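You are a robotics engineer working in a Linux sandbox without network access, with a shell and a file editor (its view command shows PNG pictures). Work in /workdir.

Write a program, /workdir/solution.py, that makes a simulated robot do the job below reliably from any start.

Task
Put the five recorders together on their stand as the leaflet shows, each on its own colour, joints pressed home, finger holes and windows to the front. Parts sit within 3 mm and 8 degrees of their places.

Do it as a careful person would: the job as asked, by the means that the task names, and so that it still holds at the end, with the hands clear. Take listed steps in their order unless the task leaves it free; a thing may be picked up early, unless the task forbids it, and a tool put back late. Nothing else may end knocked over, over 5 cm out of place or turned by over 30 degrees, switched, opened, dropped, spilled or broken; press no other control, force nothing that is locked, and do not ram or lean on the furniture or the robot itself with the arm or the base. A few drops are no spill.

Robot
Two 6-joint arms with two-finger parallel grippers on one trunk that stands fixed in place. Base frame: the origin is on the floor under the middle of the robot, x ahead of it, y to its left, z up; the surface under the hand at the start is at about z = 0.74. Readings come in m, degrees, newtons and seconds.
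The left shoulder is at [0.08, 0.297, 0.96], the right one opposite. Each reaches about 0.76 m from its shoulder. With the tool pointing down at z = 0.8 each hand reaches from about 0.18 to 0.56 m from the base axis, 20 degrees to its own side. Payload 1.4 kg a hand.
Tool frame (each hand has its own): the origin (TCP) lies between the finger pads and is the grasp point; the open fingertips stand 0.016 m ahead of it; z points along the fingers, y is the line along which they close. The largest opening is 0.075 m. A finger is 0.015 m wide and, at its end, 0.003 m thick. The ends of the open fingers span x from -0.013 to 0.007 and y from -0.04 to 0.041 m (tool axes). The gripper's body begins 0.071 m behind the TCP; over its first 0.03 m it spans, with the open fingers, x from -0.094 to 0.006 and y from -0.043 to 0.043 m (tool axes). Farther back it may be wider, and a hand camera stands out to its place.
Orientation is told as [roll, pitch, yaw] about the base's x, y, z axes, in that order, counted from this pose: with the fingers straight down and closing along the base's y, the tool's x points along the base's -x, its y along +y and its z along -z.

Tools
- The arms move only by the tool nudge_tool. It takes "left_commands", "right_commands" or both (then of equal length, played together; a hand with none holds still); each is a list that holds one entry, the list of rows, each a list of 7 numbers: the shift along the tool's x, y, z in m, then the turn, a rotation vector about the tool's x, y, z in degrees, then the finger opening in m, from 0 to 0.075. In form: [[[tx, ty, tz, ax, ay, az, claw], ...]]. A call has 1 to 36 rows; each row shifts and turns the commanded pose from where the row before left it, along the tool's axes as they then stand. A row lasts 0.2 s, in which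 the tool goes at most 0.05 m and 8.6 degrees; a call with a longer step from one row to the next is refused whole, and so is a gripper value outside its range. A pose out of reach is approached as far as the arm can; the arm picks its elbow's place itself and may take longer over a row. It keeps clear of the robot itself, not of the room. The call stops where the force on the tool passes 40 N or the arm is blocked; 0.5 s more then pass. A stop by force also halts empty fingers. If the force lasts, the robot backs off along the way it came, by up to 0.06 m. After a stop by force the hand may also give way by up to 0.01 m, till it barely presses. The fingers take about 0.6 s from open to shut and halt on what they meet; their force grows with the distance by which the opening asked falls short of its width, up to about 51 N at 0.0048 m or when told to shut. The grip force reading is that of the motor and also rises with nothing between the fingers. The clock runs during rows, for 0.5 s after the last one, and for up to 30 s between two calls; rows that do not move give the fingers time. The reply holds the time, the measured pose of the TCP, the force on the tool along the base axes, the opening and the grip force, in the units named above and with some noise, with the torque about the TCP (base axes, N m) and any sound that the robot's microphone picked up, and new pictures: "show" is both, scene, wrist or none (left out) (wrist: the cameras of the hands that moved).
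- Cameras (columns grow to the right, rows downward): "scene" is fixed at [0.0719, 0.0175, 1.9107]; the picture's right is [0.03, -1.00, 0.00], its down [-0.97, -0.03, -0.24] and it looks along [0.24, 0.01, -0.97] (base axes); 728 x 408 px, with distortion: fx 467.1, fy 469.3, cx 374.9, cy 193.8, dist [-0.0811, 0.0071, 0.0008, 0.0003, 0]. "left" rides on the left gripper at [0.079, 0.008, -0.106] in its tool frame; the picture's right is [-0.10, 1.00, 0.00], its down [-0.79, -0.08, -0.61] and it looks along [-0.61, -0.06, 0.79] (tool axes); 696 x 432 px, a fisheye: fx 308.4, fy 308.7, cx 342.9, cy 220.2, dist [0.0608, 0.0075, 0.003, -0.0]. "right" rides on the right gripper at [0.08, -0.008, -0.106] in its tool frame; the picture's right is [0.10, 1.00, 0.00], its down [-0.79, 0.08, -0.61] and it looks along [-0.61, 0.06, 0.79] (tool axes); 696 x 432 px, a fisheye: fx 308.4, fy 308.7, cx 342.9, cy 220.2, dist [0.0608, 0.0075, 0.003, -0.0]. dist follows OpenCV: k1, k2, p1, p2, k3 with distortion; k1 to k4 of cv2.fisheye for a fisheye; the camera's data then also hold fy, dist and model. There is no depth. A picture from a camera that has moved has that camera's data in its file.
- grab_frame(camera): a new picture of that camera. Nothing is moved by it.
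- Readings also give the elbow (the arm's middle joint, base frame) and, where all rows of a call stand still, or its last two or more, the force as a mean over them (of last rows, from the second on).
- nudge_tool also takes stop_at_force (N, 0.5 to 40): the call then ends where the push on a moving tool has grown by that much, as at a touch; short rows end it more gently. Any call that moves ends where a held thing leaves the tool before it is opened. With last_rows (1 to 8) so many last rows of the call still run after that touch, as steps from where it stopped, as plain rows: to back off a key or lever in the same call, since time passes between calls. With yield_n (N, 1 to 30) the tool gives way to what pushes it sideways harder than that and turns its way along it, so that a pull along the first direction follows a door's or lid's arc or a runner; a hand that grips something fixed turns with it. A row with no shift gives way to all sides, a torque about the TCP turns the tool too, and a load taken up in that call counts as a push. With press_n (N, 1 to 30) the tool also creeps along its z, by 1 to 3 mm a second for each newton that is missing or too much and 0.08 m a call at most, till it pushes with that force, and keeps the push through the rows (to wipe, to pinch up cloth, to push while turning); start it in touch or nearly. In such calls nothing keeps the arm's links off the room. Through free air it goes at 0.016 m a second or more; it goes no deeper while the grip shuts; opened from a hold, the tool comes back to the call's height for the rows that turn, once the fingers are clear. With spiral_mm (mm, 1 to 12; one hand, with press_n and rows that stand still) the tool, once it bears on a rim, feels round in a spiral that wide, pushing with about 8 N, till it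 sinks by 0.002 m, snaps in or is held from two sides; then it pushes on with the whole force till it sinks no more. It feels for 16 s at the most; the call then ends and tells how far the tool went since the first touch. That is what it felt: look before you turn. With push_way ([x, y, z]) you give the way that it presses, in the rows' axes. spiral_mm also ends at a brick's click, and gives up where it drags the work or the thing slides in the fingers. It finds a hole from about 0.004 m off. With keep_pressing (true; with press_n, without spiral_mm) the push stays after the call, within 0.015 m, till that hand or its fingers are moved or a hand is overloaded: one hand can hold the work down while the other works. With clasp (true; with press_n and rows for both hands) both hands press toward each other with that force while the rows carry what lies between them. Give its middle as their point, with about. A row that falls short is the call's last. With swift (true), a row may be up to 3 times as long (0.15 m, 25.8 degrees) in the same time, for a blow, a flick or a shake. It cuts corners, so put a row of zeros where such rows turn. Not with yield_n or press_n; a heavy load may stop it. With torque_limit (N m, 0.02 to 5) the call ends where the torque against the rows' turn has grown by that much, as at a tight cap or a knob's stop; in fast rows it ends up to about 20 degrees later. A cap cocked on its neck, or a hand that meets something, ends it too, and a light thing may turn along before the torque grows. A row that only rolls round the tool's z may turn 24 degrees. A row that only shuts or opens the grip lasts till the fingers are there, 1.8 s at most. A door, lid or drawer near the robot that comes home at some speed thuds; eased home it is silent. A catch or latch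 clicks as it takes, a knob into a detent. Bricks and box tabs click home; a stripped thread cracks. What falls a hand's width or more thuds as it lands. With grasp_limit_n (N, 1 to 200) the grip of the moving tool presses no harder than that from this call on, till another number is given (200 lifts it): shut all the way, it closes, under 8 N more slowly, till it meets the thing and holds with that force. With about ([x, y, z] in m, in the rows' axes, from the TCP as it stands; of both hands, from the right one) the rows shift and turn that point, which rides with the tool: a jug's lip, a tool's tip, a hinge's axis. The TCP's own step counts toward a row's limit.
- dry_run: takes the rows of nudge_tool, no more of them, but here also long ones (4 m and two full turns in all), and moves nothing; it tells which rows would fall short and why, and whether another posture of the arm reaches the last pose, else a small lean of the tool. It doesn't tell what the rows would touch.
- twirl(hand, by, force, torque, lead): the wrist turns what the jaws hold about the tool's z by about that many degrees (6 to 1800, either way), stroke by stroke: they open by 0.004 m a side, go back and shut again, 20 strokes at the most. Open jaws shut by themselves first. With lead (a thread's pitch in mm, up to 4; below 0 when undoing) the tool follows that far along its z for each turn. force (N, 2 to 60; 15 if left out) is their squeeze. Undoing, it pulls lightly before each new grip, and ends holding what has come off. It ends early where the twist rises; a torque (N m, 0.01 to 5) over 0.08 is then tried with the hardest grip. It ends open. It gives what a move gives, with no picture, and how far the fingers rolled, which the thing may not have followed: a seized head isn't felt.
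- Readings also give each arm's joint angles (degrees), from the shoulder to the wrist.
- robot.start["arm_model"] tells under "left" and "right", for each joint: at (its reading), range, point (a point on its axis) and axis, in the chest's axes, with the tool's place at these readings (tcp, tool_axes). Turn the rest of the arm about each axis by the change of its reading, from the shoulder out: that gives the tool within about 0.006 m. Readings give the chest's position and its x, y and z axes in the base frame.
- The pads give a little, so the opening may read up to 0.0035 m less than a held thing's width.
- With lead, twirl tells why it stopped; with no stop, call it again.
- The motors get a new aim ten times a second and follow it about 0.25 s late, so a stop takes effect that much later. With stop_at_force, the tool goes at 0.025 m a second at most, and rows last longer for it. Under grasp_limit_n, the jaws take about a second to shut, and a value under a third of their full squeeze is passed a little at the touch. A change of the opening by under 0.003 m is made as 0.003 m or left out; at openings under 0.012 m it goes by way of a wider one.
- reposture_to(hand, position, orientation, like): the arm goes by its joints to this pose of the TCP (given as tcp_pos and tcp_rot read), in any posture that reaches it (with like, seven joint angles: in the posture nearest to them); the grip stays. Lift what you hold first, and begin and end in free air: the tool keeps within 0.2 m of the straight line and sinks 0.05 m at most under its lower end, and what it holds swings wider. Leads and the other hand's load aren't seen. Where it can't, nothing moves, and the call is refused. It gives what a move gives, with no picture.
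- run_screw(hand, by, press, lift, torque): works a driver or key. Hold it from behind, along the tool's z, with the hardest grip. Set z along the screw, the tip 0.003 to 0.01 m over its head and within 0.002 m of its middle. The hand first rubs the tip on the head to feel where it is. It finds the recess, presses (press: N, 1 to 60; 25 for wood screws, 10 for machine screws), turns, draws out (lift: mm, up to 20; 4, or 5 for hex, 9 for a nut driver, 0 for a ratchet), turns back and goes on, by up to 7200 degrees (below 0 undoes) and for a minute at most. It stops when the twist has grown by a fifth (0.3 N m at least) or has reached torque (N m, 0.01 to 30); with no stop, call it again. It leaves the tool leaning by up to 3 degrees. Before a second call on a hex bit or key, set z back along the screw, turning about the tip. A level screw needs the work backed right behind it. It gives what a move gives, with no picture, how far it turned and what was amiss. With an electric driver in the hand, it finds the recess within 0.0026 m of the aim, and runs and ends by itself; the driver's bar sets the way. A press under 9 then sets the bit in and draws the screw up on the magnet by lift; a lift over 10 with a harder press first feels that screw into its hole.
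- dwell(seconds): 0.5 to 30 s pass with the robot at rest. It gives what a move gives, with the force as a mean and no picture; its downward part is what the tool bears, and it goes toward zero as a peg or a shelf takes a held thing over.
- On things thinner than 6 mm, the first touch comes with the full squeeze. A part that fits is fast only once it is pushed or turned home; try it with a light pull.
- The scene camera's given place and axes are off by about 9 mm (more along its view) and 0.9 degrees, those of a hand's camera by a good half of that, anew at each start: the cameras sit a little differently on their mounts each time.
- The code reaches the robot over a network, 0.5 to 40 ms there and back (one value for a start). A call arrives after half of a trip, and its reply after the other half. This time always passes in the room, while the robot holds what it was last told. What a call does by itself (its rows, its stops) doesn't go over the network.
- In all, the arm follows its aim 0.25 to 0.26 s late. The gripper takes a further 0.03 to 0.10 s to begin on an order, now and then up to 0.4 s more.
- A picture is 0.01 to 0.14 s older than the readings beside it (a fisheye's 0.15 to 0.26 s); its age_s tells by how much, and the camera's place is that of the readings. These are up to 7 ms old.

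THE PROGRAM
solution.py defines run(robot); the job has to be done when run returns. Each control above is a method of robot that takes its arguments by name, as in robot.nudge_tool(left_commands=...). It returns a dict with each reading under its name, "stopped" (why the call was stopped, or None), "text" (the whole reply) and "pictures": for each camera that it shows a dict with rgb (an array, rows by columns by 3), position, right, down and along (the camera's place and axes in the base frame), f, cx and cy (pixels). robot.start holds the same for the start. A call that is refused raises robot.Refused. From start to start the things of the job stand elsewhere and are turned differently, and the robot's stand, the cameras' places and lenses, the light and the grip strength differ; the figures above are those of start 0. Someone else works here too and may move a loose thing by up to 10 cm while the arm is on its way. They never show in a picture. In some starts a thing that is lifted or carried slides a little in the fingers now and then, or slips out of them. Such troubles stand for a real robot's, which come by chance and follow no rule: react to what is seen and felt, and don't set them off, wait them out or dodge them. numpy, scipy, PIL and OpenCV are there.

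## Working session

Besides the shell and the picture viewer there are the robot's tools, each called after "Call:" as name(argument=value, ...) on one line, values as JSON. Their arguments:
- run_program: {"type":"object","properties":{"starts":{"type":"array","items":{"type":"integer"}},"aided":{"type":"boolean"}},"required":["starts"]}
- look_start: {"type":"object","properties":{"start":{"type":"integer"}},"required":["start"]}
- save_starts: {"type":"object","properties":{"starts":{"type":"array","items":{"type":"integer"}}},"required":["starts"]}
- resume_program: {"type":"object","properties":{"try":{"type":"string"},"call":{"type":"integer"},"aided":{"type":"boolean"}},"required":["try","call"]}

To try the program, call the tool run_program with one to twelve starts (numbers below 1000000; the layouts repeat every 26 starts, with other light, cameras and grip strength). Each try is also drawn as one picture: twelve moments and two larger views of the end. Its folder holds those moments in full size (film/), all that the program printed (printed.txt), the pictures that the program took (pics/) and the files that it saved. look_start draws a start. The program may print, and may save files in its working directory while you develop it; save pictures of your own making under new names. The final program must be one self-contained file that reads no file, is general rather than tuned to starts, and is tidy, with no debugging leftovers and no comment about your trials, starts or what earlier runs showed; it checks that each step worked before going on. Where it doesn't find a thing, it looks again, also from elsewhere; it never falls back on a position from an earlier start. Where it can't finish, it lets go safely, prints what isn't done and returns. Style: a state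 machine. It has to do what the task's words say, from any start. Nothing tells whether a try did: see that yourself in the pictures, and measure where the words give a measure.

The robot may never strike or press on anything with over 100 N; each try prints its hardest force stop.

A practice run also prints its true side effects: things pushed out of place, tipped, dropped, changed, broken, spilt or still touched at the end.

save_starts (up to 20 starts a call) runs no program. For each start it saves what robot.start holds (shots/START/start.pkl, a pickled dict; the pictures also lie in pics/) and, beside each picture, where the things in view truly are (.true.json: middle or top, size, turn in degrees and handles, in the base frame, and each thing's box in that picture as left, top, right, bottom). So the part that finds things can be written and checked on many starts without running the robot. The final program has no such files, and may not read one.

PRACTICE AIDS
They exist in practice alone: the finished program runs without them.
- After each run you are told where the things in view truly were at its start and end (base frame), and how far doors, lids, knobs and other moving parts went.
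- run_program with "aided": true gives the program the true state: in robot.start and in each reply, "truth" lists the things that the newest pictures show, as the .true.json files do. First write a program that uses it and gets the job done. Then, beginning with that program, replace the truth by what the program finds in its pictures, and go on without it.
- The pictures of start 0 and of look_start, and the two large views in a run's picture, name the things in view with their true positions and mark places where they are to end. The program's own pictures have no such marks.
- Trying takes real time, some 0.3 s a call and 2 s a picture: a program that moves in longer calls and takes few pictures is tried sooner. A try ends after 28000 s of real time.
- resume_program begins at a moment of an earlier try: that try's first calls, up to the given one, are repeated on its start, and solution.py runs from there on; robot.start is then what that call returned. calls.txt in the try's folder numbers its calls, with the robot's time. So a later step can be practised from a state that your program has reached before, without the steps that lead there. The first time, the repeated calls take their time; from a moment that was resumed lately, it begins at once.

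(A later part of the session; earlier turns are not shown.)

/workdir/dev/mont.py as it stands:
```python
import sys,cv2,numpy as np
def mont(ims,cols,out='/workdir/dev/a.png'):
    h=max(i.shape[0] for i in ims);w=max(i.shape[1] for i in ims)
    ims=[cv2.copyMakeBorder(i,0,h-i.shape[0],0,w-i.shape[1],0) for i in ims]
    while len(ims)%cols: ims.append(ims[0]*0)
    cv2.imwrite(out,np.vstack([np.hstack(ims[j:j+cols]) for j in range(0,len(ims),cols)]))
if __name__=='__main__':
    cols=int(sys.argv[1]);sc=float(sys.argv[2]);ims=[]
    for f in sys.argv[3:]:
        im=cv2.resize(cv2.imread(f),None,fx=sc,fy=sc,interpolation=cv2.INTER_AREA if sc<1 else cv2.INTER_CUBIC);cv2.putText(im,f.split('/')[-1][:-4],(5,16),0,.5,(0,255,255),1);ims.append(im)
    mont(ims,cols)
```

```bash
cd /workdir && cat src/20_arm.py src/25_rig.py
```

```text
# ---------------------------------------------------------------------- arms

FLEX = np.array([0.04, 0.053, 0.038, 0.21, 0.3, 0.25]) * DEG      # per N m, between motor and link
BACKLASH = np.array([0.17, 0.08, 0.05, 0.06, 0.11, 0.06]) * DEG
FRICTION = np.array([0.45, 0.65, 1.05, 1.05, 0.9, 0.9]) * DEG     # lead at which a joint slides
FRICTION_BY_LOAD = np.array([0, 0.1, 0, 0.2, 0, 0]) * DEG         # per N m
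ROW_SHIFT, ROW_TURN, ROWS = 0.045, 8 * DEG, 36
HOVER = 0.007                                                     # height from which a part is lined up
AJAR = 0.014                                                      # opening that hides least from the camera


def hand_model():
    """The hand as groups of balls (x, y, z, radius), with the side to which each group opens."""
    ribs = [(0.0135, -0.005, 0.0015, 2), (0.006, -0.012, 0.003, 2), (-0.003, -0.020, 0.004, 3),
            (-0.013, -0.029, 0.0055, 4), (-0.025, -0.040, 0.007, 4), (-0.040, -0.058, 0.0095, 5),
            (-0.061, -0.092, 0.013, 6)]
    finger = np.array([(x, radius, z, radius) for z, back, radius, count in ribs
                       for x in np.linspace(back + 0.8 * radius, 0.0065 - 0.6 * radius, count)])
    rails = [(x, y, -0.089, 0.021) for x in (-0.079, -0.044, -0.009) for y in (-0.033, -0.011, 0.011, 0.033)]
    motor = [(-0.044, 0, z, 0.036) for z in (-0.125, -0.15, -0.175, -0.195)]
    camera = [(x, 0, -0.118, 0.011) for x in (0, 0.02, 0.04, 0.06)] + [(0.083, 0, -0.115, 0.025)]
    return [(finger, 1), (finger * [1, -1, 1, 1], -1), (np.array(rails), 0), (np.array(motor), 0),
            (np.array(camera), 0)]


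HAND = np.vstack([balls for balls, _ in hand_model()])
HAND_SIDE = np.concatenate([[side] * len(balls) for balls, side in hand_model()])
LIMB_STEPS = np.linspace(0, 1, 6)[:, None]
ARM_RADII = np.concatenate([HAND[:, 3], [0.042] * 3, [0.052] * 6, [0.045] * 6])
ARM_GROUPS = np.repeat(np.arange(8), [len(balls) for balls, _ in hand_model()] + [3, 6, 6])


class Arm:
    """One arm: where it truly is, as far as calibration tells, and what it was last told."""

    def __init__(self, side, start):
        self.side, self.sign = side, 1 if side == "left" else -1
        self.shoulder = np.array([0.06, 0.3 * self.sign, 0.96])
        self.base = frame(self.shoulder)
        self.offset, self.flex, self.backlash = np.zeros(6), FLEX, BACKLASH
        self.aim = self.plain_angles(start["arm_model"][side]["at"])
        self.command, self.opening = chain(self.aim)[2], start[side + "_grip_width"]
        self.adrift = True                                        # whether the robot's command may differ from ours
        self.extra_lead = np.zeros((2, 6))                        # learnt, for falling and rising angles
        picture = start["pictures"][side]
        axes = Rotation.from_matrix(np.column_stack([picture[k] for k in ("right", "down", "along")]))
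        self.mount = inverse(self.pose(self.aim)) @ frame(picture["position"], axes.as_matrix())
        self.lens = np.array([picture["f"], picture["fy"], picture["cx"], picture["cy"], *picture["dist"][:3]])
        self.gains = np.ones(3, np.float32)
        self.read(start)

    def plain_angles(self, degrees):
        angles = np.array(degrees)[[0, 1, 3, 4, 5, 6]] * DEG - [0, 0, 0, 0, np.pi / 2, 0]
        return angles * [-self.sign, 1, 1, 1, -self.sign, -self.sign]

    def read(self, reply):
        """Takes in a reply; the tool's and the elbow's places sharpen the rounded joint readings."""
        rough = self.plain_angles(reply[self.side + "_joint angles"])
        origins, axes, tool = chain(rough)
        rates = np.vstack([np.cross(axes, tool[:3, 3] - origins).T,
                           np.cross(axes, origins[2] - origins).T * [1, 1, 0, 0, 0, 0], 0.2 * np.eye(6)])
        gaps = np.r_[reply[self.side + "_tcp_pos"] - self.shoulder - tool[:3, 3],
                     reply[self.side + "_elbow"] - self.shoulder - origins[2], np.zeros(6)]
        self.reading = rough + np.linalg.lstsq(rates, gaps, rcond=None)[0]
        self.width = reply[self.side + "_grip_width"]

    @property
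    def torque(self):
        return STIFFNESS * (self.aim - self.reading) - weight_torque(self.reading)

    def link_shift(self, torque):
        """How far the links stand from what the motors read."""
        return self.offset - self.flex * torque - self.backlash * np.tanh(torque / 0.1)

    @property
    def angles(self):
        return self.reading + self.link_shift(self.torque)

    @property
    def tool(self):
        return self.pose(self.angles)

    def pose(self, angles):
        return self.base @ chain(angles)[2]

    def solve(self, tool):
        return joint_angles(inverse(self.base) @ tool)

    def posture(self, x, y, z, heading, lean, roll):
        """The angles for a pose told for the left arm, in m and degrees; mirrored for the right one."""
        return self.solve(frame((x, y * self.sign, z), hand_axes(*DEG * np.array([heading * self.sign, lean, roll * self.sign]))))

    def strain(self, angles):
        """A cost for postures near a joint's limit or a dead point; infinite for those that won't do."""
        return (shortfall(joint_margin(angles - self.offset), 4 * DEG, 20 * DEG) + shortfall(outreach(angles), 0.06, 0.15)
                + shortfall(angles[..., 2] - max(self.offset[2], 0), 22 * DEG, 60 * DEG))

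    def rates(self, angles, point):
        """How fast a point that rides with the tool moves with each joint (3 x 6)."""
        origins, axes, _ = chain(angles)
        return np.swapaxes(np.cross(axes @ self.base[:3, :3].T, point[..., None, :] - carry(self.base, origins)), -1, -2)

    def landing(self, tip, height):
        """Where a point of the tool comes to a height if only the shoulder turns, and how each joint shifts that."""
        point = carry(self.tool, tip)
        rates = self.rates(self.angles, point)
        way = rates[:, 1] / rates[2, 1]
        return point + way * (height - point[2]), rates - np.outer(way, rates[2])

    def levelled(self, angles, tip, height):
        """These angles, with the shoulder turned so that a point of the tool is at a height."""
        point = carry(self.pose(angles), tip)
        return angles + np.eye(6)[1] * (height - point[2]) / self.rates(angles, point)[2, 1]

    def balls(self, angles, opening):
        """Middles of the balls that enclose hand and arm."""
        origins, axes, tool = chain(angles)
        at = np.moveaxis(origins[..., None, :], -3, 0)
        hand = carry(tool, HAND[:, :3] + np.outer(HAND_SIDE, Y) * opening / 2)
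        limbs = [at[3], (at[3] + at[4]) / 2 - 0.01 * axes[..., 4:5, :], at[4] - 0.066 * axes[..., 4:5, :],
                 at[2] + (at[3] - at[2]) * LIMB_STEPS * 0.85, at[1] + (at[2] - at[1]) * LIMB_STEPS]
        return carry(self.base, np.concatenate([hand] + limbs, -2))

    def lead(self, angles, way):
        """How far the aim must run ahead for each joint to slide (way = 1 or -1) or to rest (between)."""
        friction = FRICTION + FRICTION_BY_LOAD * np.abs(weight_torque(angles))
        return self.extra_lead.mean(0) + way * (friction + np.diff(self.extra_lead, axis=0)[0] / 2)

    def aim_at(self, angles, lead):
        return angles - self.link_shift(STIFFNESS * lead - weight_torque(angles)) + lead

    def aims_along(self, path):
        """Aims that draw the joints along a path in spite of their friction."""
        at, aims = self.angles, []
        middle = self.lead(at, 0)
        way = np.clip((self.aim - self.reading - middle) / (self.lead(at, 1) - middle), -0.7, 0.7)
        for angles in path:
            moves = np.abs(angles - at) > 0.06 * DEG
            way, at = np.where(moves, np.sign(angles - at), way), np.where(moves, angles, at)
            aims.append(self.aim_at(at, self.lead(at, way)))
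        return aims

    def aim_to_push(self, angles, force):
        """The aim at which the tool stays where it is and exerts a force."""
        torque = force @ self.rates(angles, self.pose(angles)[..., :3, 3])
        return self.aim_at(angles, self.lead(angles, 0) + torque / STIFFNESS)

    def learn_lead(self, last_stretch):
        """Learns from the lead that is left after a free move."""
        way = np.sign(last_stretch)
        surprise = np.clip(self.aim - self.reading - self.lead(self.angles, way), -0.6 * DEG, 0.6 * DEG)
        self.extra_lead[(way > 0) * 1, np.arange(6)] += 0.25 * surprise * (np.abs(last_stretch) > 2 * DEG)

    def stations(self, aims):
        """These aims, with as many put in between as make each step fit in a row."""
        stations = [self.aim]
        for aim in aims:
            count = int((distance(chain(stations[-1])[2], chain(aim)[2]) / [ROW_SHIFT, ROW_TURN]).max()) + 1
            stations += list(np.linspace(stations[-1], aim, count + 1)[1:])
        return stations[1:]

    def row_to(self, aim):
        """The row for nudge_tool that moves the command on to an aim, rounded as the robot rounds it."""
        step = untwist(inverse(self.command) @ chain(aim)[2])
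        shift, turned = step[:3].round(4), (step[3:] / DEG).round(2)
        self.aim, self.command = aim, self.command @ twist([*shift, *turned * DEG])
        return [*shift.tolist(), *turned.tolist(), float(self.opening)]


class Hitch(Exception):
    """A step did not go as planned."""


class Baulk(Hitch):
    """The robot has held back, to keep clear of itself."""


class Rig:
    """Both arms and the link to the robot."""

    def __init__(self, robot):
        self.robot = robot
        self.arms = [Arm("left", robot.start), Arm("right", robot.start)]
        self.heard = ""

    def other(self, arm):
        return self.arms[arm is self.arms[0]]

    def drive(self, aims, show="none"):
        """Plays a list of aims for each arm given, together; returns the last reply."""
        stations = {arm: arm.stations(way) for arm, way in aims.items()}
        length = max(map(len, stations.values()))
        for first in range(0, length, ROWS):
            numbers = range(first, min(first + ROWS, length))
            commands = {arm.side + "_commands": [[arm.row_to(way[min(n, len(way) - 1)]) for n in numbers]]
                        for arm, way in stations.items()}
            reply = self.robot.nudge_tool(**commands, show=show if numbers.stop == length else "none")
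            self.read(reply)
            baulk = next((f"{key}: {reply[key]}" for key in reply if "out of reach" in key or "would meet" in key), None)
            if reply["stopped"] or baulk:
                for arm in aims:
                    self.anchor(arm)
                raise Hitch(reply["stopped"]) if reply["stopped"] else Baulk(baulk)
        return reply

    def read(self, reply):
        self.heard += str(reply.get("heard", ""))
        for arm in self.arms:
            arm.read(reply)

    def anchor(self, arm):
        """Sets the command to a known pose, after the robot has changed it by itself."""
        arm.aim = np.clip(arm.reading, JOINT_LOW + DEG, JOINT_HIGH - DEG)
        tool, down = chain(arm.aim)[2], hand_axes(0.0, 0.0)
        position = (arm.shoulder + tool[:3, 3]).round(4)
        angles = Rotation.from_matrix(tool[:3, :3] @ down.T).as_euler("xyz", degrees=True).round(1)
        arm.command = frame(position - arm.shoulder, Rotation.from_euler("xyz", angles, degrees=True).as_matrix() @ down)
        arm.adrift = True
        with suppress(self.robot.Refused):
            self.read(self.robot.reposture_to(hand=arm.side, position=position.tolist(), orientation=angles.tolist()))
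            arm.adrift = False

    def glide(self, routes):
        """Moves arms through free air by way of the given joint angles, easing in and out."""
        aims, last_stretch = {}, {}
        for arm, route in routes.items():
            corners = np.array([arm.angles, *route])
            fine = np.vstack([np.linspace(a, b, 20) for a, b in zip(corners, corners[1:])])
            tools = arm.pose(fine)
            steps = np.linalg.norm(untwist(inverse(tools[:-1]) @ tools[1:]).reshape(-1, 2, 3), axis=2)
            clock = np.r_[0, np.cumsum((steps / [ROW_SHIFT, ROW_TURN]).max(1) + 1e-9)]
            count = int(clock[-1] * 1.05) + 3
            pace = np.minimum(np.minimum(np.arange(1, count + 1), np.arange(count, 0, -1)), 3)
            ticks = np.cumsum(pace) / pace.sum() * clock[-1]
            path = list(np.column_stack([np.interp(ticks, clock, joint) for joint in fine.T]))
            aims[arm], last_stretch[arm] = arm.aims_along(path + path[-1:] * 2), corners[-1] - corners[-2]
        self.drive(aims)
        for arm in routes:
            arm.learn_lead(last_stretch[arm])
            if arm.adrift:
                self.anchor(arm)

    def slide(self, arm, tool, pace=0.012):
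        """Moves the tool in a straight line, by so much a row."""
        step = untwist(inverse(arm.tool) @ tool)
        count = int(max(np.linalg.norm(step[:3]) / pace, np.linalg.norm(step[3:]) / (4 * DEG))) + 1
        self.follow(arm, arm.solve(arm.tool @ twist(np.outer(np.arange(1, count + 1) / count, step))))

    def follow(self, arm, path):
        """Moves through joint angles, one set a row, and lets the arm settle."""
        if joint_margin(path - arm.offset).min() < 1.5 * DEG:
            raise Hitch("out of reach")
        self.drive({arm: arm.aims_along([*path, path[-1], path[-1]])})

    def trim(self, arm, tip, goal):
        """Steers with the wrist till the shoulder alone would bring a point of the tool down on a goal.

        A joint that is eased on sticks and then jumps, so each try takes a run-up from above.
        """
        urge = np.zeros(6)
        for _ in range(10):
            spot, rates = arm.landing(tip, goal[2])
            if np.linalg.norm(goal - spot) < 0.0007:
                return
            change = np.r_[0, 0, 0, np.clip(np.linalg.solve(rates[:2, 3:5], (goal - spot)[:2]), -3 * DEG, 3 * DEG), 0]
            moves = np.linalg.norm(rates * change, axis=0) > 0.00035
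            wanted = arm.angles + change * moves
            if not 0.004 < carry(arm.pose(wanted), tip)[2] - goal[2] < 0.012:
                wanted = arm.levelled(wanted, tip, goal[2] + HOVER)
            run_up = np.outer([1.5, 1.5, 0.9, 0.35, 0], np.sign(arm.rates(wanted, spot)[2]) * DEG)
            self.follow(arm, wanted + (urge + run_up) * moves)
            urge += 0.5 * (wanted - arm.angles) * moves

    def push(self, arm, tool, force, rows=3):
        """Builds up or eases a force with the tool at a pose."""
        aim = arm.aim_to_push(arm.solve(tool), force)
        if joint_margin(aim) < 0:
            raise Hitch("can't push from here")
        self.drive({arm: [*np.linspace(arm.aim, aim, rows + 1)[1:], aim]})

    def jaws(self, arm, opening):
        arm.opening = opening
        self.drive({arm: [arm.aim] * 2})

    def look(self, *arms):
        """A view from the camera of each of these arms."""
        pictures = self.drive({arm: [arm.aim] for arm in arms}, show="wrist")["pictures"]
        return [View(pictures[arm.side]["rgb"], arm, self.arms) for arm in arms]
```

```bash
cd /workdir && cat src/40_fitting.py src/15_parts.py
```

```text
# ------------------------------------------------------------ colour and fit

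# Tints as log(red / green), log(blue / green): at their dullest, at their fullest, and how far they scatter.
TINTS = {
    "red": (0.52, -0.1, 1.0, -0.1, 0.06), "cream": (0.06, -0.2, 0.16, -0.29, 0.045),
    "brown": (0.3, -0.19, 0.5, -0.32, 0.05), "blue": (0.04, 0.15, -0.26, 0.52, 0.06),
    "green": (-0.03, -0.29, -0.48, -0.42, 0.065), "ivory": (0.0, -0.1, 0.15, -0.18, 0.07),
    "wood": (0.22, -0.27, 0.28, -0.45, 0.06)}
TABLE_TINT = np.array([0.13, 0.0, -0.21])


def likeness(colours, tint):
    """How well colours suit a tint, from 0 to 1."""
    logs = np.log(colours + np.float32(6))
    u, v = logs[..., 0] - logs[..., 1] - tint[..., 0], logs[..., 2] - logs[..., 1] - tint[..., 1]
    du, dv = tint[..., 2] - tint[..., 0], tint[..., 3] - tint[..., 1]
    share = np.clip((u * du + v * dv) / (du * du + dv * dv), 0, 1)
    return np.exp(-0.5 * ((u - share * du) ** 2 + (v - share * dv) ** 2) / tint[..., 4] ** 2)


def balance_colours(arm, views):
    """Takes the cast out of an arm's camera, with the table as its measure."""
    spots = np.stack(np.meshgrid(np.arange(0.2, 0.7, 0.02), np.arange(-0.5, 0.5, 0.02), TABLE), -1).reshape(-1, 3)
    logs = np.log(6.0 + np.vstack([sample(view.rgb, view.pixels(spots))[view.sees(spots)]
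                                   for view in views if view.arm is arm]))
    arm.gains = np.exp(TABLE_TINT - np.median(logs - logs[:, 1:2], axis=0)).astype(np.float32)


def in_sight(view, points, others):
    """Which points neither the robot nor one of the other parts hides."""
    clear = view.sees(points)
    if others:
        poses = np.array([other.pose_in(view) for other in others])
        length, radius = np.array([(other.shape.length, other.shape.radius) for other in others]).T
        ray, foot, axis = unit(points - view.eye), poses[:, :3, 3] - view.eye, poses[:, :3, 2]
        slant, ahead, rise = ray @ axis.T, ray @ foot.T, (foot * axis).sum(1)
        height = np.clip((slant * ahead - rise) / (1.0001 - slant ** 2), radius / 2, length - radius / 2)
        depth = ahead + height * slant
        aside = (foot ** 2).sum(1) + 2 * height * rise + height ** 2 - depth ** 2
        nearer = (depth > 0) & (depth < np.linalg.norm(points - view.eye, axis=-1, keepdims=True) - 0.025)
        clear &= ~(nearer & (aside < radius ** 2)).any(-1)
    return clear


EDGE_STEPS = np.arange(-20, 21)
EDGE_FILTER = np.float32((lambda d: d * np.exp(-d * d / 4.5) / 2.17)(EDGE_STEPS - EDGE_STEPS[4:-4, None]))


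def trace(view, points, normals, tints, reach):
    """Edges across an outline: how far out each lies from its point, and how well it suits the part."""
    step = np.maximum(0.5 * np.linalg.norm(points - view.eye, axis=1, keepdims=True) / view.lens[0], reach / 15)
    middles = view.pixels(points)[:, None]
    across = view.pixels(points + step * normals)[:, None] - middles
    lines, aside = middles + EDGE_STEPS[:, None] * across, 1.3 * unit(across[..., ::-1] * [1, -1])
    colours = view.colours(np.array([lines - aside, lines, lines + aside])).mean(0)
    change = EDGE_FILTER @ colours / (colours.mean((1, 2), keepdims=True) + 25)
    strength = np.sqrt(change.mean(-1) ** 2 + 5 * change.var(-1)) + 1e-6
    before, here, after = strength[:, :-2], strength[:, 1:-1], strength[:, 2:]
    peaks = (here > before) & (here >= after)
    shifts = np.where(peaks, (after - before) / np.where(peaks, 2 * (2 * here - before - after), 1), 0)
    like = likeness(colours, tints[:, None])
    inside, outside = like[:, 1:-9], like[:, 9:-1]
    merit = peaks * here ** 3 / (here ** 2 + 0.035 ** 2) / cv2.dilate(here, np.ones((1, 13)))
    return (EDGE_STEPS[5:-5] + shifts) * step, merit * (0.15 + 0.85 * inside) * (1 - 0.6 * outside)


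def fit(slacks, views, others=(), reach=0.004):
    """Lays the outlines of parts on the edges in the views; returns how well each is borne out.

    slacks gives each part's freedom: some axes, and the spread of its shift and turn in them.
    """
    parts = list(slacks)
    first = [part.place for part in parts]
    firmness = np.concatenate([slacks[part][1] for part in parts] + [[0.0005] * 3 * len(views)]) ** -2.0
    values, support = np.zeros(len(firmness)), np.zeros(len(parts))
    for blur in reach * 0.4 ** np.arange(int(np.log(0.0005 / reach) / np.log(0.4)) + 1):
        lines = []
        for (i, part), (j, view) in itertools.product(enumerate(parts), enumerate(views)):
            pose = part.pose_in(view)
            points, normals, paints = part.shape.outline(carry(inverse(pose), view.eye))
            quarters = 4 * i + (points[:, 2] / part.shape.length * 3.99).astype(int)
            points, normals = carry(pose, points), normals @ pose[:3, :3].T
            seen = in_sight(view, points + 0.001 * normals, [other for other in others if str(other) != str(part)])
            for other in others:
                if other.colour == part.colour and other.kind != part.kind:
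                    seen &= ~other.shape.holds(carry(inverse(other.pose_in(view)), points))
            if seen.sum() < 6:
                continue
            points, normals = points[seen], normals[seen]
            tints = np.array([TINTS[name] for name in (part.colour, "ivory", "wood")])[paints[seen]]
            axes = pose @ inverse(part.place) @ slacks[part][0]
            rates = np.zeros((len(points), len(values)))
            rates[:, 6 * i:][:, :3] = normals @ axes[:3, :3]
            rates[:, 6 * i:][:, 3:6] = np.cross(points - axes[:3, 3], normals) @ axes[:3, :3]
            offsets, merits = trace(view, points, normals, tints, 2 * blur)
            offsets += (rates @ values)[:, None]
            rates[:, 6 * len(parts) + 3 * j:][:, :3] = normals
            grain = np.linalg.norm(points - view.eye, axis=1) / view.lens[0]
            lines.append((rates, offsets, merits, grain, quarters[seen]))
        if not lines:
            break
        rates, offsets, merits, grain, quarters = map(np.concatenate, zip(*lines))
        for share in np.geomspace(1, 0.35, 6):
            width = np.hypot(0.7 * blur * share, 0.5 * grain)
            pulls = merits * np.exp(-0.5 * ((offsets - (rates @ values)[:, None]) / width[:, None]) ** 2)
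            total = pulls.sum(1)
            weighted = rates.T / (total + 0.15) / (2 * width) ** 2
            values = np.linalg.solve(weighted * total @ rates + np.diag(firmness), weighted @ (pulls * offsets).sum(1))
        for i, part in enumerate(parts):
            part.place = slacks[part][0] @ twist(values[6 * i:][:6]) @ inverse(slacks[part][0]) @ first[i]
        sought, met = (np.bincount(quarters, share / grain, 4 * len(parts)).reshape(-1, 4)
                       for share in (1, total / (total + 0.15)))
        support = sought.sum(1) / ((sought * (sought + 10000) / (met + 3500)).sum(1) + 10000)
    return support


SPINS = np.arange(-180, 180) * DEG


def mark_darkness(part, view, others):
    """For each mark and each turn of the part: darkness found and expected, noise, and how square the view is."""
    pose, shape = part.pose_in(view), part.shape
    square = np.abs(turn(2, SPINS)[:, :2, 0] @ unit(carry(inverse(pose), view.eye)[:2]))
    grain = np.linalg.norm(carry(pose, shape.length / 2 * Z) - view.eye) / view.lens[0]
    for height, angle, tall, wide in shape.marks:
        out = turn(2, SPINS + angle)[..., 0]
        heights = height + np.array([-0.3 * tall, 0.3 * tall, -tall - 2.2 * grain, tall + 2.2 * grain])[:, None, None]
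        points = carry(pose, (shape.radius_at(heights) + 0.0003) * out + heights * Z)
        normals = unit(np.cross(np.cross(Z, out) @ pose[:3, :3].T, points[3] - points[2]))
        facing = (normals * unit(view.eye - points[0])).sum(1)
        light = (view.colours(view.pixels(points)) - view.black * view.arm.gains).max(-1)
        plain = np.maximum(light[2:].min(0), 3)
        clear = (facing > 0.1) & in_sight(view, points[0] + 0.002 * normals, others)
        bell = np.exp(-0.5 * (SPINS * shape.radius_at(height) / (0.6 * wide)) ** 2)
        darkness = np.clip((light[2:].min(0) - light[:2].mean(0)) / plain, -0.3, 1) * clear
        found = np.convolve(np.tile(darkness, 3), bell / bell.sum())[540:900]
        area = tall * wide * np.maximum(facing, 0) / grain ** 2
        plainly = np.clip(facing / 0.2 - 1.6, 0, 1) * minimum_filter1d(clear, 13, mode="wrap")
        yield found, 0.75 * plainly * area / (area + 2), 0.04 + 2.5 / plain, square


def face(part, views, others):
    """Turns a part's axes so that x points where its holes or window are; tells whether they were seen squarely."""
    marks = []
    for view in views:
        twin = replace(part)
        if fit({twin: (twin.place, [0.001] * 3 + [0.004] * 3)}, [view], others, 0.002)[0] > 0.3:
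            marks += mark_darkness(twin, view, others)
    if not marks:
        return False
    found, expected, noise, square = np.moveaxis(marks, 1, 0)
    evidence = ((np.clip(found, 0, 1.3 * expected) - expected / 2) * expected / (noise ** 2 + expected ** 2 / 50)).sum(0)
    against = np.minimum(maximum_filter1d(evidence, 25, mode="wrap"), 0)
    part.faced &= bool(part.kind == "head" or against[len(SPINS) // 2] > -12)
    odds = evidence + part.doubt + np.log1p(300 * part.faced * np.exp(-0.5 * (SPINS / (12 * DEG)) ** 2))
    belief, best = np.exp(odds - odds.max()), odds.argmax()
    near = np.abs(wrap(SPINS - SPINS[best])) < 12 * DEG
    seen = bool(evidence[best] > 7 and belief[near].sum() > 0.95 * belief.sum())
    squarely = seen and bool((square * (np.minimum(found, expected) > 0.15))[:, best].max() > 0.65)
    if seen:
        darkness = (expected * (0.02 + square ** 4) / noise ** 2)[:, best] @ found * near
        belief = np.maximum(darkness - 0.85 * darkness.max(), 0)
    spin = np.angle(belief @ np.exp(1j * SPINS))
    if squarely or not part.faced or seen and abs(spin) > 10 * DEG:
        part.place = part.place @ frame(rotation=turn(2, spin))
        part.faced, part.doubt = seen, np.roll(part.doubt + against, -round(spin / DEG)) * (not seen)
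    return squarely


# --------------------------------------------------------------------- parts

COLOURS = ("red", "cream", "brown", "blue", "green")
KINDS = ("seat", "foot", "body", "head")
SMALL = ("red", "green")
SMALL_SCALE = (0.766, 0.875)                                      # in length and in girth
OWN, IVORY, WOOD, DARK = range(4)

# Height and radius in mm, and the paint of the stretch that follows.
PROFILES = {
    "seat": [(0, 24.2, OWN), (0, 3.8, WOOD), (40.5, 3.8, WOOD), (42.3, 3.2, WOOD), (43, 1, WOOD)],
    "foot": [(0, 6, OWN), (0, 15.9, IVORY), (3.5, 15.8, OWN), (10, 13.2, OWN), (20, 10.6, OWN), (30, 9.7, OWN),
             (35, 9.8, OWN), (42, 11, OWN), (50, 12.8, OWN), (56, 13.25, OWN), (62, 12.55, OWN), (66, 11.8, OWN),
             (66, 7.7, DARK)],
    "body": [(0, 5, WOOD), (0, 7.5, WOOD), (13.5, 7.5, OWN), (13.5, 9.7, OWN), (141.5, 11.5, OWN),
             (141.5, 8.75, WOOD), (159, 8.75, WOOD), (159, 6, DARK)],
    "head": [(0, 9, OWN), (0, 13.8, OWN), (5.3, 15.4, IVORY), (11.2, 15.4, OWN), (26, 12.1, OWN), (81, 12.7, OWN),
             (86, 15.3, IVORY), (89.8, 15.3, OWN), (98, 14.2, OWN), (105, 13.3, OWN), (112, 12, OWN),
             (122, 9.5, OWN), (122, 6, DARK)]}
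BEAK = [(90, -16), (98, -14.2), (105, -6.5), (112, 0.3), (122, 4.5)]      # height, and where the cut-away back lies

# Holes and windows: height in mm, angle from the front in degrees, half height and half width in mm.
MARKS = {
    "seat": [],
    "foot": [(45.3, -15, 1.5, 1.5), (45.3, 15, 1.5, 1.5)],
    "body": [(28.4, 0, 2, 2), (48.2, 0, 2.8, 2.8), (66.3, 0, 2.1, 2.1), (85.3, 0, 2.6, 2.6), (103.3, 0, 2.6, 2.6),
             (121.5, 0, 2.3, 2.3), (130, 180, 2.3, 2.3)],
    "head": [(76.7, 0, 2, 4.2)]}
NESTS = {"seat": 0, "foot": 52.5, "body": 141.5, "head": 0}       # height at which the next part's lower end sits
AROUND = np.arange(48) * np.pi / 24


class Shape:
    """A turned shape: the origin is at its lower end, z points up it and x to its front."""

    def __init__(self, kind, small):
        long, wide = np.multiply(SMALL_SCALE if small else (1, 1), 0.001)
        self.heights, self.radii, paints = np.transpose(PROFILES[kind]) * [[long], [wide], [1]]
        if kind == "seat":
            self.radii *= 0.001 / wide
        self.length, self.radius, self.nest = self.heights[-1], self.radii[1:].max(), NESTS[kind] * long
        self.marks = np.reshape(MARKS[kind], (-1, 4)) * [long, DEG, wide, wide]
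        self.beak = np.transpose(BEAK if kind == "head" else [(0, -99)]) * [[long], [wide]]
        self.paints = np.r_[DARK, paints[:-1], DARK].astype(int)
        x = np.maximum(np.outer(self.radii, np.cos(AROUND)), np.interp(self.heights, *self.beak)[:, None])
        half = np.sqrt(np.abs(self.radii[:, None] ** 2 - x ** 2))
        self.rings = np.stack([x, np.clip(np.outer(self.radii, np.sin(AROUND)), -half, half),
                               self.heights[:, None] + 0 * x], -1)
        self.rounds = np.roll(self.rings, -1, 1) - np.roll(self.rings, 1, 1)
        self.slopes = np.diff(self.rings, axis=0)
        self.normals = unit(np.cross(self.rounds[1:] + self.rounds[:-1], self.slopes))
        bends = np.cross(unit(self.slopes[1:, 0]), unit(self.slopes[:-1, 0]))[:, 1]
        self.corners = np.r_[1, bends, 1] > 0.6

    def radius_at(self, height):
        return np.interp(height, self.heights[1:-1], self.radii[1:-1], left=0, right=0)

    def holds(self, points):
        x, y, z = np.moveaxis(points, -1, 0)
        return (np.hypot(x, y) < self.radius_at(z) - 0.0002) & (x > np.interp(z, *self.beak) + 0.0002)

    def outline(self, eye):
        """Points on the edges that an eye sees, their outward normals, and the paint just inside each."""
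        facing = (self.normals * (eye - self.rings[:-1])).sum(-1)
        shown = facing > 0
        band, spoke = np.nonzero((shown != np.roll(shown, -1, 1)) & (self.slopes[..., 2] > 0))
        counts = np.ceil(self.slopes[band, 0, 2] / 0.004).astype(int)
        share = np.concatenate([(np.arange(n) + 0.5) / n for n in counts] + [[]])[:, None]
        band, spoke = np.repeat(band, counts), np.repeat(spoke, counts)
        beside = (spoke + 1) % len(AROUND)
        mix = (facing[band, spoke] / (facing[band, spoke] - facing[band, beside]))[:, None]
        slope = self.slopes[band, spoke] * (1 - mix) + self.slopes[band, beside] * mix
        flanks = self.rings[band, spoke] * (1 - mix) + self.rings[band, beside] * mix + share * slope
        slope = np.where(shown[band, spoke, None], slope, -slope)

        shown = np.vstack([shown[:1], shown, shown[-1:]])
        below, above = self.paints[:-1, None], self.paints[1:, None]
        edge = np.where(self.corners[:, None], shown[:-1] | shown[1:], shown[:-1] & shown[1:] & (below != above))
        ring, spoke = np.nonzero(edge & (np.arange(len(AROUND)) % 2 == 0) & (np.abs(self.rounds).sum(-1) > 0.001))
        lower = (shown[:-1] & (~shown[1:] | (below <= above)))[ring, spoke]
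        rounds = np.where(lower[:, None], -1, 1) * self.rounds[ring, spoke]

        points, along = np.vstack([flanks, self.rings[ring, spoke]]), np.vstack([slope, rounds])
        paints = self.paints[np.r_[band + 1, ring + 1 - lower]]
        sight = unit(eye - points)
        normals = np.cross(unit(along), sight)
        hidden = self.holds(points + np.geomspace(0.002, 0.06, 9)[:, None, None] * sight).any(0)
        keep = ~hidden & (np.linalg.norm(normals, axis=1) > 0.35)
        return points[keep], unit(normals[keep]), paints[keep]


@dataclass(eq=False)
class Part:
    """A piece of a recorder, or its seat on the stand."""
    colour: str
    kind: str
    shape: Shape
    place: np.ndarray = None          # its pose; while it is held, in the tool's axes
    holder: "Arm" = None
    faced: bool = False               # whether it is known where its holes or window are
    joined: bool = False              # whether it has been pressed home on the part below
    doubt: np.ndarray = 0.0           # till it is faced: what has spoken against each side being its front

    def __str__(self):
        return f"{self.colour} {self.kind}"

    @property
    def pose(self):
        return self.holder.tool @ self.place if self.holder else self.place

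    def pose_in(self, view):
        return view.tools[self.holder] @ self.place if self.holder else self.place

    def point(self, share):
        """The point of its axis at this share of its length."""
        return carry(self.pose, share * self.shape.length * Z)

    @property
    def upright(self):
        return self.pose[2, 2] > 0.9

    @property
    def solid(self):
        radius = self.shape.radius_at(0.01) if self.kind == "seat" else self.shape.radius
        return Solid(self.pose @ frame(self.shape.length / 2 * Z), self.shape.length / 2 * Z, radius)

    @property
    def bottom(self):
        return carry(self.pose, self.shape.rings)[..., 2].min()


STAND_SIZE = np.array([0.09, 0.38, 0.0243])
BOARD_SIZE = np.array([0.184, 0.124, 0.016])
BOARD_PEG = 0.028
SEATS = np.outer(np.arange(-2, 3), 0.074 * Y)                     # in the stand's axes
```

```bash
cd /workdir && grep -n "APPROACH brown head\|APPROACH red foot\|APPROACH red head" runs/025_start5/log.txt | cut -c1-40; cat dev/lg.sh
```

```text
93:98 APPROACH brown head [head [491 536
113:112 APPROACH brown head [head [277  
167:140 APPROACH red foot [foot [582 446
173:142 APPROACH red foot [foot [582 446
179:144 APPROACH red foot [foot [582 446
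185:146 APPROACH red foot [foot [582 446
261:208 APPROACH red head [head [371 124
282:221 APPROACH red head [head [341  42
303:235 APPROACH red head [head [342 -51
350:269 APPROACH red head [head [500 198
372:280 APPROACH red head [head [501 198
# usage: lg.sh run from to   -> compact log
awk -v a=$2 -v b=$3 '($1+0>=a && $1+0<=b)' /workdir/runs/$1/log.txt | grep -v -E 'SELECT|FORESEE| PLAN' | sed -E 's/ +/ /g; s/\[ /[/g; s/ \]/]/g' | tac | awk '{k=$1 $2} !(k==p && ($2=="gauge"||$2=="sight")) {print} {p=k}' | tac | sed -E '/face/s/\[[a-z]+ \[[^]]*\]/[/; s/\[(foot|body|head) /[/g' | cut -c1-140
```

```bash
cd /workdir && sh dev/lg.sh 025_start5 116 140; echo; sh dev/lg.sh 025_start5 240 292
```

```text
117 width 25.6
117 LIFT brown head [[276 -5 754] y-50 t88] [[500 49 896] y-1 t0]
119 gauge head 0.46 d[-0.5 0.3 1.2] r0.6
119 face head kept +0 ->-132.2 [ y-50 t88]
119 TRANSPORT brown head [[277 -4 774] y-50 t88] [[500 49 896] y-1 t0]
120 ALIGN brown head [[500 51 1052] y3 t1] [[500 49 896] y-1 t0]
122 gauge head 0.47 d[0.2 2.7 0.2] r1.6 body 0.56 d[-2. -0.4 -0.2] r0.1
122 face head kept +0 ->-1.6 [ y3 t1]
122 face body seen +1 ->-0.2 [ y-1 t0]
122 face foot kept +0 ->-1.0 [ y1 t0]
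124 trim [0.3 0.6] h 7.7
125 gauge head 0.50 d[-0.1 -0.3 -0.] r0.5 body 0.57 d[-0.4 0.1 0.1] r0.3
125 face head kept +0 ->-0.4 [ y5 t0]
125 face body seen -0 ->-0.2 [ y-1 t0]
125 face foot kept -0 ->0.4 [ y1 t0]
125 INSERT brown head [[500 49 1043] y5 t0] [[500 49 896] y-1 t0]
127 gauge head 0.51 d[0.2 0.2 0.1] r0.5 body 0.60 d[0. 0.1 -0.] r0.3
127 face head kept +0 ->-0.8 [ y5 t1]
127 face body seen +0 ->-0.0 [ y-1 t0]
127 face foot kept -0 ->0.4 [ y1 t0]
127 PRESS brown head [[501 50 1032] y5 t1] [[500 50 896] y-1 t0]
129 push [-0.1 -0.1 -6.] drift [1.6 3.8 6.7] [[502 52 1025] y5 t1] [[501 52 896] y0 t1]
130 push [-0.4 -0.8 -10.] drift [1.5 3.5 6.7] [[502 52 1025] y5 t1] [[501 52 896] y-1 t1]
131 push [-0.7 -1.5 -14.] drift [0.8 1. 6.1] [[501 50 1024] y5 t1] [[501 50 896] y-1 t0]
132 push [-0.9 -1.7 -18.] drift [-0.3 0.5 3.] [[501 50 1023] y5 t1] [[500 50 896] y-1 t0]
133 reply [('heard', 'snap')]
133 push [-0.8 -1.8 -22.] drift [-1.4 -1. 0.9] [[501 48 1019] y5 t1] [[500 49 896] y-1 t0]
134 push [0. 0. 0.] drift [0.2 -0.2 0.8] [[501 49 1019] y5 t1] [[500 49 896] y0 t0]
134 RELEASE brown head [[501 49 1019] y5 t1] [[500 49 896] y0 t0]
136 CHECK brown head [[501 50 1019] y5 t0] [[500 50 896] y0 t0]
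137 sight head 0.58 d[0.7 0. 0.6] r0.6
137 face head kept -0 ->-0.5 [ y5 t0]
137 face body kept +0 ->-0.2 [ y0 t0]
137 face foot kept -0 ->0.4 [ y1 t0]
137 INSPECT brown head [[501 50 1019] y5 t0] [[500 50 896] y0 t0]
140 sight head 0.46 d[-0.9 -0.5 0.1] r0.1
140 face head kept -0 ->-0.6 [ y5 t0]
140 face body kept -0 ->-0.3 [ y0 t0]
140 face foot seen -1 ->-0.2 [ y1 t0]
140 plan L40/0.85! c0.4 0.1s
140 APPROACH red foot [[582 446 765] y15 t0] 

241 gauge head 0.46 d[0.3 -0.6 0.1] r0.1
241 face head kept +0 ->-148.6 [ y-147 t1]
241 TRANSPORT red head [[342 -50 805] y-147 t1] [[500 198 866] y5 t0]
243 ALIGN red head [[499 199 991] y7 t0] [[500 198 866] y5 t0]
245 gauge head 0.54 d[-0.1 0. -0.3] r0.2 body 0.55 d[1. 0.2 0.5] r0.1
245 face head kept +0 ->5.1 [ y7 t0]
245 face body seen -1 ->3.6 [ y5 t0]
245 face foot kept +0 ->5.6 [ y6 t0]
256 trim [0.2 -0.4] h 5.5
257 gauge head 0.53 d[-0.1 -0.2 0.3] r0.4 body 0.51 d[-0.2 -0.2 -0.1] r0.1
257 face head kept +0 ->3.6 [ y6 t0]
257 face body seen +1 ->4.4 [ y5 t0]
257 face foot kept -0 ->4.5 [ y6 t0]
257 INSERT red head [[500 198 979] y6 t0] [[500 198 866] y5 t0]
259 gauge head 0.53 d[0.1 0.1 0.] r0.2 body 0.60 d[-0.3 -0.4 0.] r0.2
259 face head kept +0 ->3.6 [ y6 t1]
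259 face body seen +0 ->4.4 [ y5 t0]
259 face foot kept +0 ->5.3 [ y6 t0]
259 PRESS red head [[500 198 970] y6 t1] [[499 198 866] y5 t0]
261 push [-0.1 0.1 -6.] drift [1.6 0.1 6.2] [[500 198 966] y7 t0] [[500 198 866] y5 t0]
262 push [-0.4 0. -10.] drift [1.4 0.2 6.] [[500 198 966] y7 t0] [[500 198 866] y5 t0]
263 push [-0.7 -0. -14.] drift [0.4 -0.7 5.3] [[499 198 965] y7 t0] [[499 198 866] y5 t0]
264 push [-0.8 0.1 -18.] drift [-0.4 -0.8 4.9] [[499 198 964] y7 t0] [[499 198 866] y5 t0]
265 reply [('heard', 'snap')]
265 push [-0.7 0.3 -22.] drift [-3.5 1.5 -0.] [[497 198 961] y7 t1] [[498 198 866] y5 t1]
266 push [0. 0. 0.] drift [-1. 0.5 1.2] [[498 198 961] y7 t0] [[498 198 866] y5 t1]
266 RELEASE red head [[498 198 961] y7 t0] [[498 198 866] y5 t1]
268 CHECK red head [[500 198 961] y7 t1] [[500 198 866] y5 t0]
269 sight head 0.52 d[0. -0.2 1.9] r0.3
269 face head seen +6 ->9.9 [ y7 t1]
269 face body seen -1 ->3.4 [ y5 t0]
269 face foot kept +0 ->5.4 [ y6 t0]
269 plan L65/0.27! c0.0 0.2s
269 APPROACH red head [[500 198 961] y7 t1] [[500 198 866] y5 t0]
271 sight head 0.48 d[-0.8 0.3 0.1] r0.5
271 face head kept -0 ->9.9 [ y7 t1]
271 face body kept -0 ->3.4 [ y5 t0]
271 face foot kept +0 ->7.7 [ y6 t0]
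271 GRASP red head [[500 198 961] y7 t1] [[500 198 866] y5 t0]
273 width 23.1
273 TWIST red head [[501 198 961] y7 t1] [[500 198 866] y5 t0]
274 RELEASE red head [[503 197 961] y1 t1] [[502 198 866] y-1 t1]
276 CHECK red head [[501 198 961] y1 t0] [[501 198 866] y-1 t0]
277 sight head 0.49 d[-0.3 0.5 1.5] r0.3
277 face head kept +0 ->3.8 [ y1 t0]
277 face body kept +0 ->-2.7 [ y-1 t0]
277 face foot kept -0 ->1.6 [ y0 t0]
277 INSPECT red head [[501 198 961] y1 t0] [[501 198 866] y-1 t0]
280 sight head 0.53 d[-0.9 -0.5 0.5] r0.2
280 face head kept +0 ->3.8 [ y1 t0]
280 face body guess -168 ->-171.0 [ y-1 t0]
280 face foot seen -2 ->-0.4 [ y0 t0]
280 plan L70/0.27! c0.0 0.2s
280 APPROACH red head [[501 198 961] y1 t0] [[501 198 866] y-1 t0]
282 sight head 0.60 d[0. 0.2 -0.] r0.1
282 face head kept -0 ->1.7 [ y1 t0]
282 face body kept -0 ->-4.8 [ y-1 t0]
282 face foot kept -0 ->-0.5 [ y0 t0]
282 GRASP red head [[501 198 961] y1 t0] [[501 198 866] y-1 t0]
284 width 22.1
284 TWIST red head [[501 198 961] y1 t0] [[501 198 866] y-1 t0]
285 RELEASE red head [[501 198 961] y2 t0] [[500 198 866] y0 t0]
287 CHECK red head [[500 198 961] y2 t0] [[500 198 866] y0 t0]
288 sight head 0.59 d[-1.2 -0.5 1.6] r0.1
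288 face head kept +0 ->3.1 [ y2 t0]
288 face body guess -178 ->178.7 [ y0 t0]
288 face foot kept +0 ->0.9 [ y1 t0]
288 INSPECT red head [[500 198 961] y2 t0] [[500 198 866] y0 t0]
291 sight head 0.53 d[-0.5 0.2 0.5] r0.3
291 face head kept -0 ->3.1 [ y2 t0]
291 face body kept +0 ->-3.4 [ y0 t0]
291 face foot seen -0 ->0.5 [ y1 t0]
291 FINISH red head [[500 198 961] y2 t0] [[500 198 866] y0 t0]
292 REPORT red head [[500 198 961] y2 t0] [[500 198 866] y0 t0]
292 PRINT Not done: the cream body is not in its place
292 PRINT Not done: the blue body is not in its place
292 PRINT Not done: the green body is not in its place
292 PRINT Not done: the cream head is not in its place
292 PRINT Not done: the blue head is not in its place
292 PRINT Not done: the green head is not in its place
292 PRINT Not done: the cream foot is not in its place
292 PRINT Not done: the blue foot is not in its place
292 PRINT Not done: the green foot is not in its place
```

```bash
cd /workdir && cat dev/lib.py dev/data.py dev/vis.py; cat src/30_view.py; ls dev
```

```text
import glob,pickle,sys,time,os
for f in sorted(glob.glob('/workdir/src/[0-9]*.py')): exec(compile(open(f).read(),f,'exec'))
from mont import mont
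from lay import truth
np.set_printoptions(suppress=True,linewidth=220,precision=2)
def start(i): return pickle.load(open(f'/workdir/shots/{i}/start.pkl','rb'))
TOURS={int(d.split('start')[-1]):d for d in sorted(glob.glob('/workdir/runs/01[45]_start*'))}
def tour(i):
    V,st=pickle.load(open(TOURS[i]+'/tour.pkl','rb'));arms=[Arm(k,st) for k in('left','right')];views=[]
    for rgb,side,states in V:
        v=View.__new__(View);v.rgb=rgb;v.arm=arms[side=='right'];v.states=dict(zip(arms,states));v.place();views.append(v)
    return arms,views
def caltour(i):
    arms,views=tour(i);d=pickle.load(open(TOURS[i]+'/cal.pkl','rb'))
    for a,x in zip(arms,d[0]): a.__dict__.update(x)
    for v,p in zip(views,d[1]): v.place(p)
    return arms,views,d[2]
exec(compile(open('/workdir/dev/harness.py').read(),'harness','exec'))
def sub(f,a,b):
    s=open(f).read();assert s.count(a)==1,(f,a,s.count(a));open(f,'w').write(s.replace(a,b))
from vis import *
def looks(run,lo=0,hi=1e9,states=None):
    for n,state,b,T in records(run,'looks'):
        if lo<=n<=hi and state!='calibrate' and (not states or state in states): yield (n,state,*loads(b),T)
def unwrap(p,v,lo,hi,px=.00025,half=90):
    a=np.arange(-half,half,px/.011/DEG)*DEG;h=np.arange(hi,lo,-px);pose=p.pose_in(v)
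    P=np.stack([np.outer(p.shape.radius_at(h),np.cos(a)),np.outer(p.shape.radius_at(h),np.sin(a)),h[:,None]+0*a],-1)
    return cv2.remap(v.rgb,v.pixels(P@pose[:3,:3].T+pose[:3,3]).astype(np.float32),None,cv2.INTER_CUBIC)[...,::-1]
def dataset(runs):
    for run in runs:
        for n,state,b in records(run,'set'):
            sc,items=loads(b)
            for p in sc.parts.values(): p.shape=SHAPES[p.kind,p.colour in SMALL]
            for w,v,s in items: w.shape=SHAPES[w.kind,w.colour in SMALL];yield f'{run}:{n}',sc,w,v,s
from lib import *
import dataclasses
SHAPES={(k,s):Shape(k,s) for k in KINDS for s in(False,True)}
def mkpart(n,pose=None):
    c,k=n.split()[0],n.split()[-1];return Part(c,k,SHAPES[k,c in SMALL],pose)
def true_part(t):
    p=mkpart(t['name']);a=t['yaw']*DEG
    R=turn(2,a-np.pi/2) if t['tilt']<20 else turn(2,a)@np.column_stack([np.cross(Z,-X),Z,-X])
    p.place=frame(t['centre'],R)@frame(-p.shape.length/2*Z);return p
def overlay(v,parts,size=220,others=(),span=None,draw=True):
    p=parts[0];pose=p.pose_in(v);c=carry(pose,p.shape.length/2*Z);span=span or p.shape.length*1.15+.02
    w=unit(c-v.eye);side=unit(np.cross(w,pose[:3,2]));up=np.cross(side,w);g=(np.arange(size)-(size-1)/2)*span/size;n=size*6//10;h=g[(size-n)//2:][:n]
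    im=cv2.remap(v.rgb,v.pixels(c+h[None,:,None]*side-g[:,None,None]*up).astype(np.float32),None,cv2.INTER_CUBIC);im=(255*(im/255.)**.75).astype(np.uint8)[...,::-1].copy()
    for p in parts if draw else ():
        pose=p.pose_in(v);P,N,K=p.shape.outline(carry(inverse(pose),v.eye));P=carry(pose,P)
        if not len(P): continue
        ok=in_sight(v,P,[o for o in others if o is not p]);m=p.shape.marks
        if len(m):
            r=p.shape.radius_at(m[:,0]);M=carry(pose,np.c_[r*np.cos(m[:,1]),r*np.sin(m[:,1]),m[:,0]])
            if pose[:3,0]@w<0: P=np.vstack([P,M]);K=np.r_[K,[4]*len(M)];ok=np.r_[ok,[True]*len(M)]
        d=P-v.eye;d=d/(d@w)[:,None]*np.linalg.norm(c-v.eye)
        for q,k,o in zip(d,K,ok): cv2.circle(im,(int(((q@side-h[0])*size/span)*16),int(((-q@up-g[0])*size/span)*16)),8,[(0,255,255),(255,0,255),(255,255,0),(255,255,0),(0,255,0)][k] if o else (0,0,255),-1,cv2.LINE_AA,4)
    return im
def near_views(p,views,n=8):
    c=p.point(.5);ok=[v for v in views if v.sees(np.array([p.point(.2),p.point(.8)])).all()];return sorted(ok,key=lambda v:np.linalg.norm(v.eye-c))[:n]


# --------------------------------------------------------------------- views

def fisheye(points, lens):
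    """Pixels of points given in the camera's axes."""
    off = np.hypot(points[..., 0], points[..., 1]) + 1e-12
    angle = np.arctan2(off, points[..., 2])
    square = angle * angle
    scale = angle * (1 + square * (lens[..., 4] + square * (lens[..., 5] + square * lens[..., 6]))) / off
    return points[..., :2] * scale[..., None] * lens[..., :2] + lens[..., 2:4]


def sight_lines(pixels, lens):
    flat = (pixels - lens[..., 2:4]) / lens[..., :2]
    angle = bent = np.linalg.norm(flat, axis=-1)
    for _ in range(10):
        angle = bent / (1 + angle ** 2 * (lens[..., 4] + angle ** 2 * (lens[..., 5] + angle ** 2 * lens[..., 6])))
    return np.concatenate([unit(flat) * np.sin(angle)[..., None], np.cos(angle)[..., None]], -1)


def sample(image, pixels):
    """An image's values between its pixels."""
    flat = pixels.astype(np.float32).reshape(-1, 2)
    padded = np.vstack([flat, np.zeros((1024 - len(flat) % 1024, 2), np.float32)]).reshape(-1, 1024, 2)
    values = cv2.remap(image, padded, None, cv2.INTER_LINEAR, borderMode=cv2.BORDER_REPLICATE)
    return values.reshape((-1,) + image.shape[2:])[:len(flat)].reshape(pixels.shape[:-1] + image.shape[2:])


class View:
    """A hand camera's picture, with where the camera was and what the robot itself hid from it."""

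    def __init__(self, rgb, arm, arms):
        self.rgb, self.arm = rgb, arm
        self.black = np.percentile(cv2.blur(rgb, (5, 5))[::4, ::4], 3, axis=(0, 1))
        self.states = {each: (each.reading, each.torque, each.width) for each in arms}
        self.place()

    def place(self, pose=None):
        angles = {arm: reading + arm.link_shift(torque) for arm, (reading, torque, _) in self.states.items()}
        self.tools = {arm: arm.pose(angles[arm]) for arm in angles}
        self.pose = self.tools[self.arm] @ self.arm.mount if pose is None else pose
        self.eye, self.lens = self.pose[:3, 3], self.arm.lens
        self.free = np.zeros(self.rgb.shape[:2], np.float32)      # how far each pixel sees past the robot
        cv2.circle(self.free, self.lens[2:4].astype(int).tolist(), int(1.1 * self.lens[0]), 9.0, -1)
        rim = turn(2, np.arange(8) * np.pi / 4)[..., 0]
        covers = []
        for arm, (_, _, width) in self.states.items():
            middles = carry(inverse(self.pose), arm.balls(angles[arm], width))
            across = unit(np.cross(middles, X))
            edges = middles[:, None] + (ARM_RADII + 0.0015)[:, None, None] * (
                rim[:, :1] * across[:, None] + rim[:, 1:2] * np.cross(unit(middles), across)[:, None])
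            ahead = (unit(middles)[:, 2] > 0.1) & ((ARM_GROUPS < 4) | (arm is not self.arm))
            for group in np.unique(ARM_GROUPS[ahead]):
                own = ahead & (ARM_GROUPS == group)
                hull = cv2.convexHull(fisheye(edges[own], self.lens).round().astype(np.int32).reshape(-1, 2))
                covers.append((np.linalg.norm(middles[own], axis=1).min() - 0.01, hull))
        for depth, hull in sorted(covers, key=lambda cover: -cover[0]):
            cv2.fillConvexPoly(self.free, hull, float(depth))
        self.free[:3] = self.free[-3:] = self.free[:, :3] = self.free[:, -3:] = 0

    def pixels(self, points):
        return fisheye((points - self.eye) @ self.pose[:3, :3], self.lens)

    def sees(self, points, pixels=None):
        pixels = self.pixels(points) if pixels is None else pixels
        return sample(self.free, pixels.round()) > np.linalg.norm(points - self.eye, axis=-1)

    def colours(self, pixels):
        """Colours at these pixels, without the camera's cast."""
        return sample(self.rgb, pixels) * self.arm.gains
a.png
a.txt
arm_exp.py
b.png
b.txt
base0.py
base1.py
base2.py
cal0.py
cal1.py
cal2.py
cal3.py
cal4.py
cal_exp.py
data.py
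dense24.pkl
ed.py
exp10.py
exp11.py
exp12.py
exp3.py
exp4.py
exp5.py
exp6.py
exp7.py
exp8.py
exp9.py
harness.py
id1.py
id2.py
id3.py
jobs
kin0.py
kin1.py
lay.png
lay.py
lead.pkl
lg.sh
lib.py
mk.sh
mkcal0.py
mkcal1.py
mkjobs.py
mkset.py
mock.py
mont.py
names.py
old.py
p1.py
p10.py
p11.py
p12.py
p2.py
p3.py
p4.py
p5.py
p6.py
p7.py
p8.py
p9.py
plot.py
poses.py
q1.py
q10.py
q11.py
q12.py
q13.py
q2.py
q3.py
q4.py
q5.py
q6.py
q7.py
q8.py
q9.py
res.pkl
sfm.py
sheet.py
sheet0.png
sheet1.png
sheet2.png
simscene.py
src_bak1
t5.py
t6.py
t_cal.py
t_cal2.py
t_cal3.py
t_cal4.py
t_face.py
t_face2.py
t_find.py
t_find2.py
t_plan.py
t_prof.py
tri.py
tri2.py
v6.py
view1.py
view2.py
view3.py
view4.py
view5.py
vis.py
```

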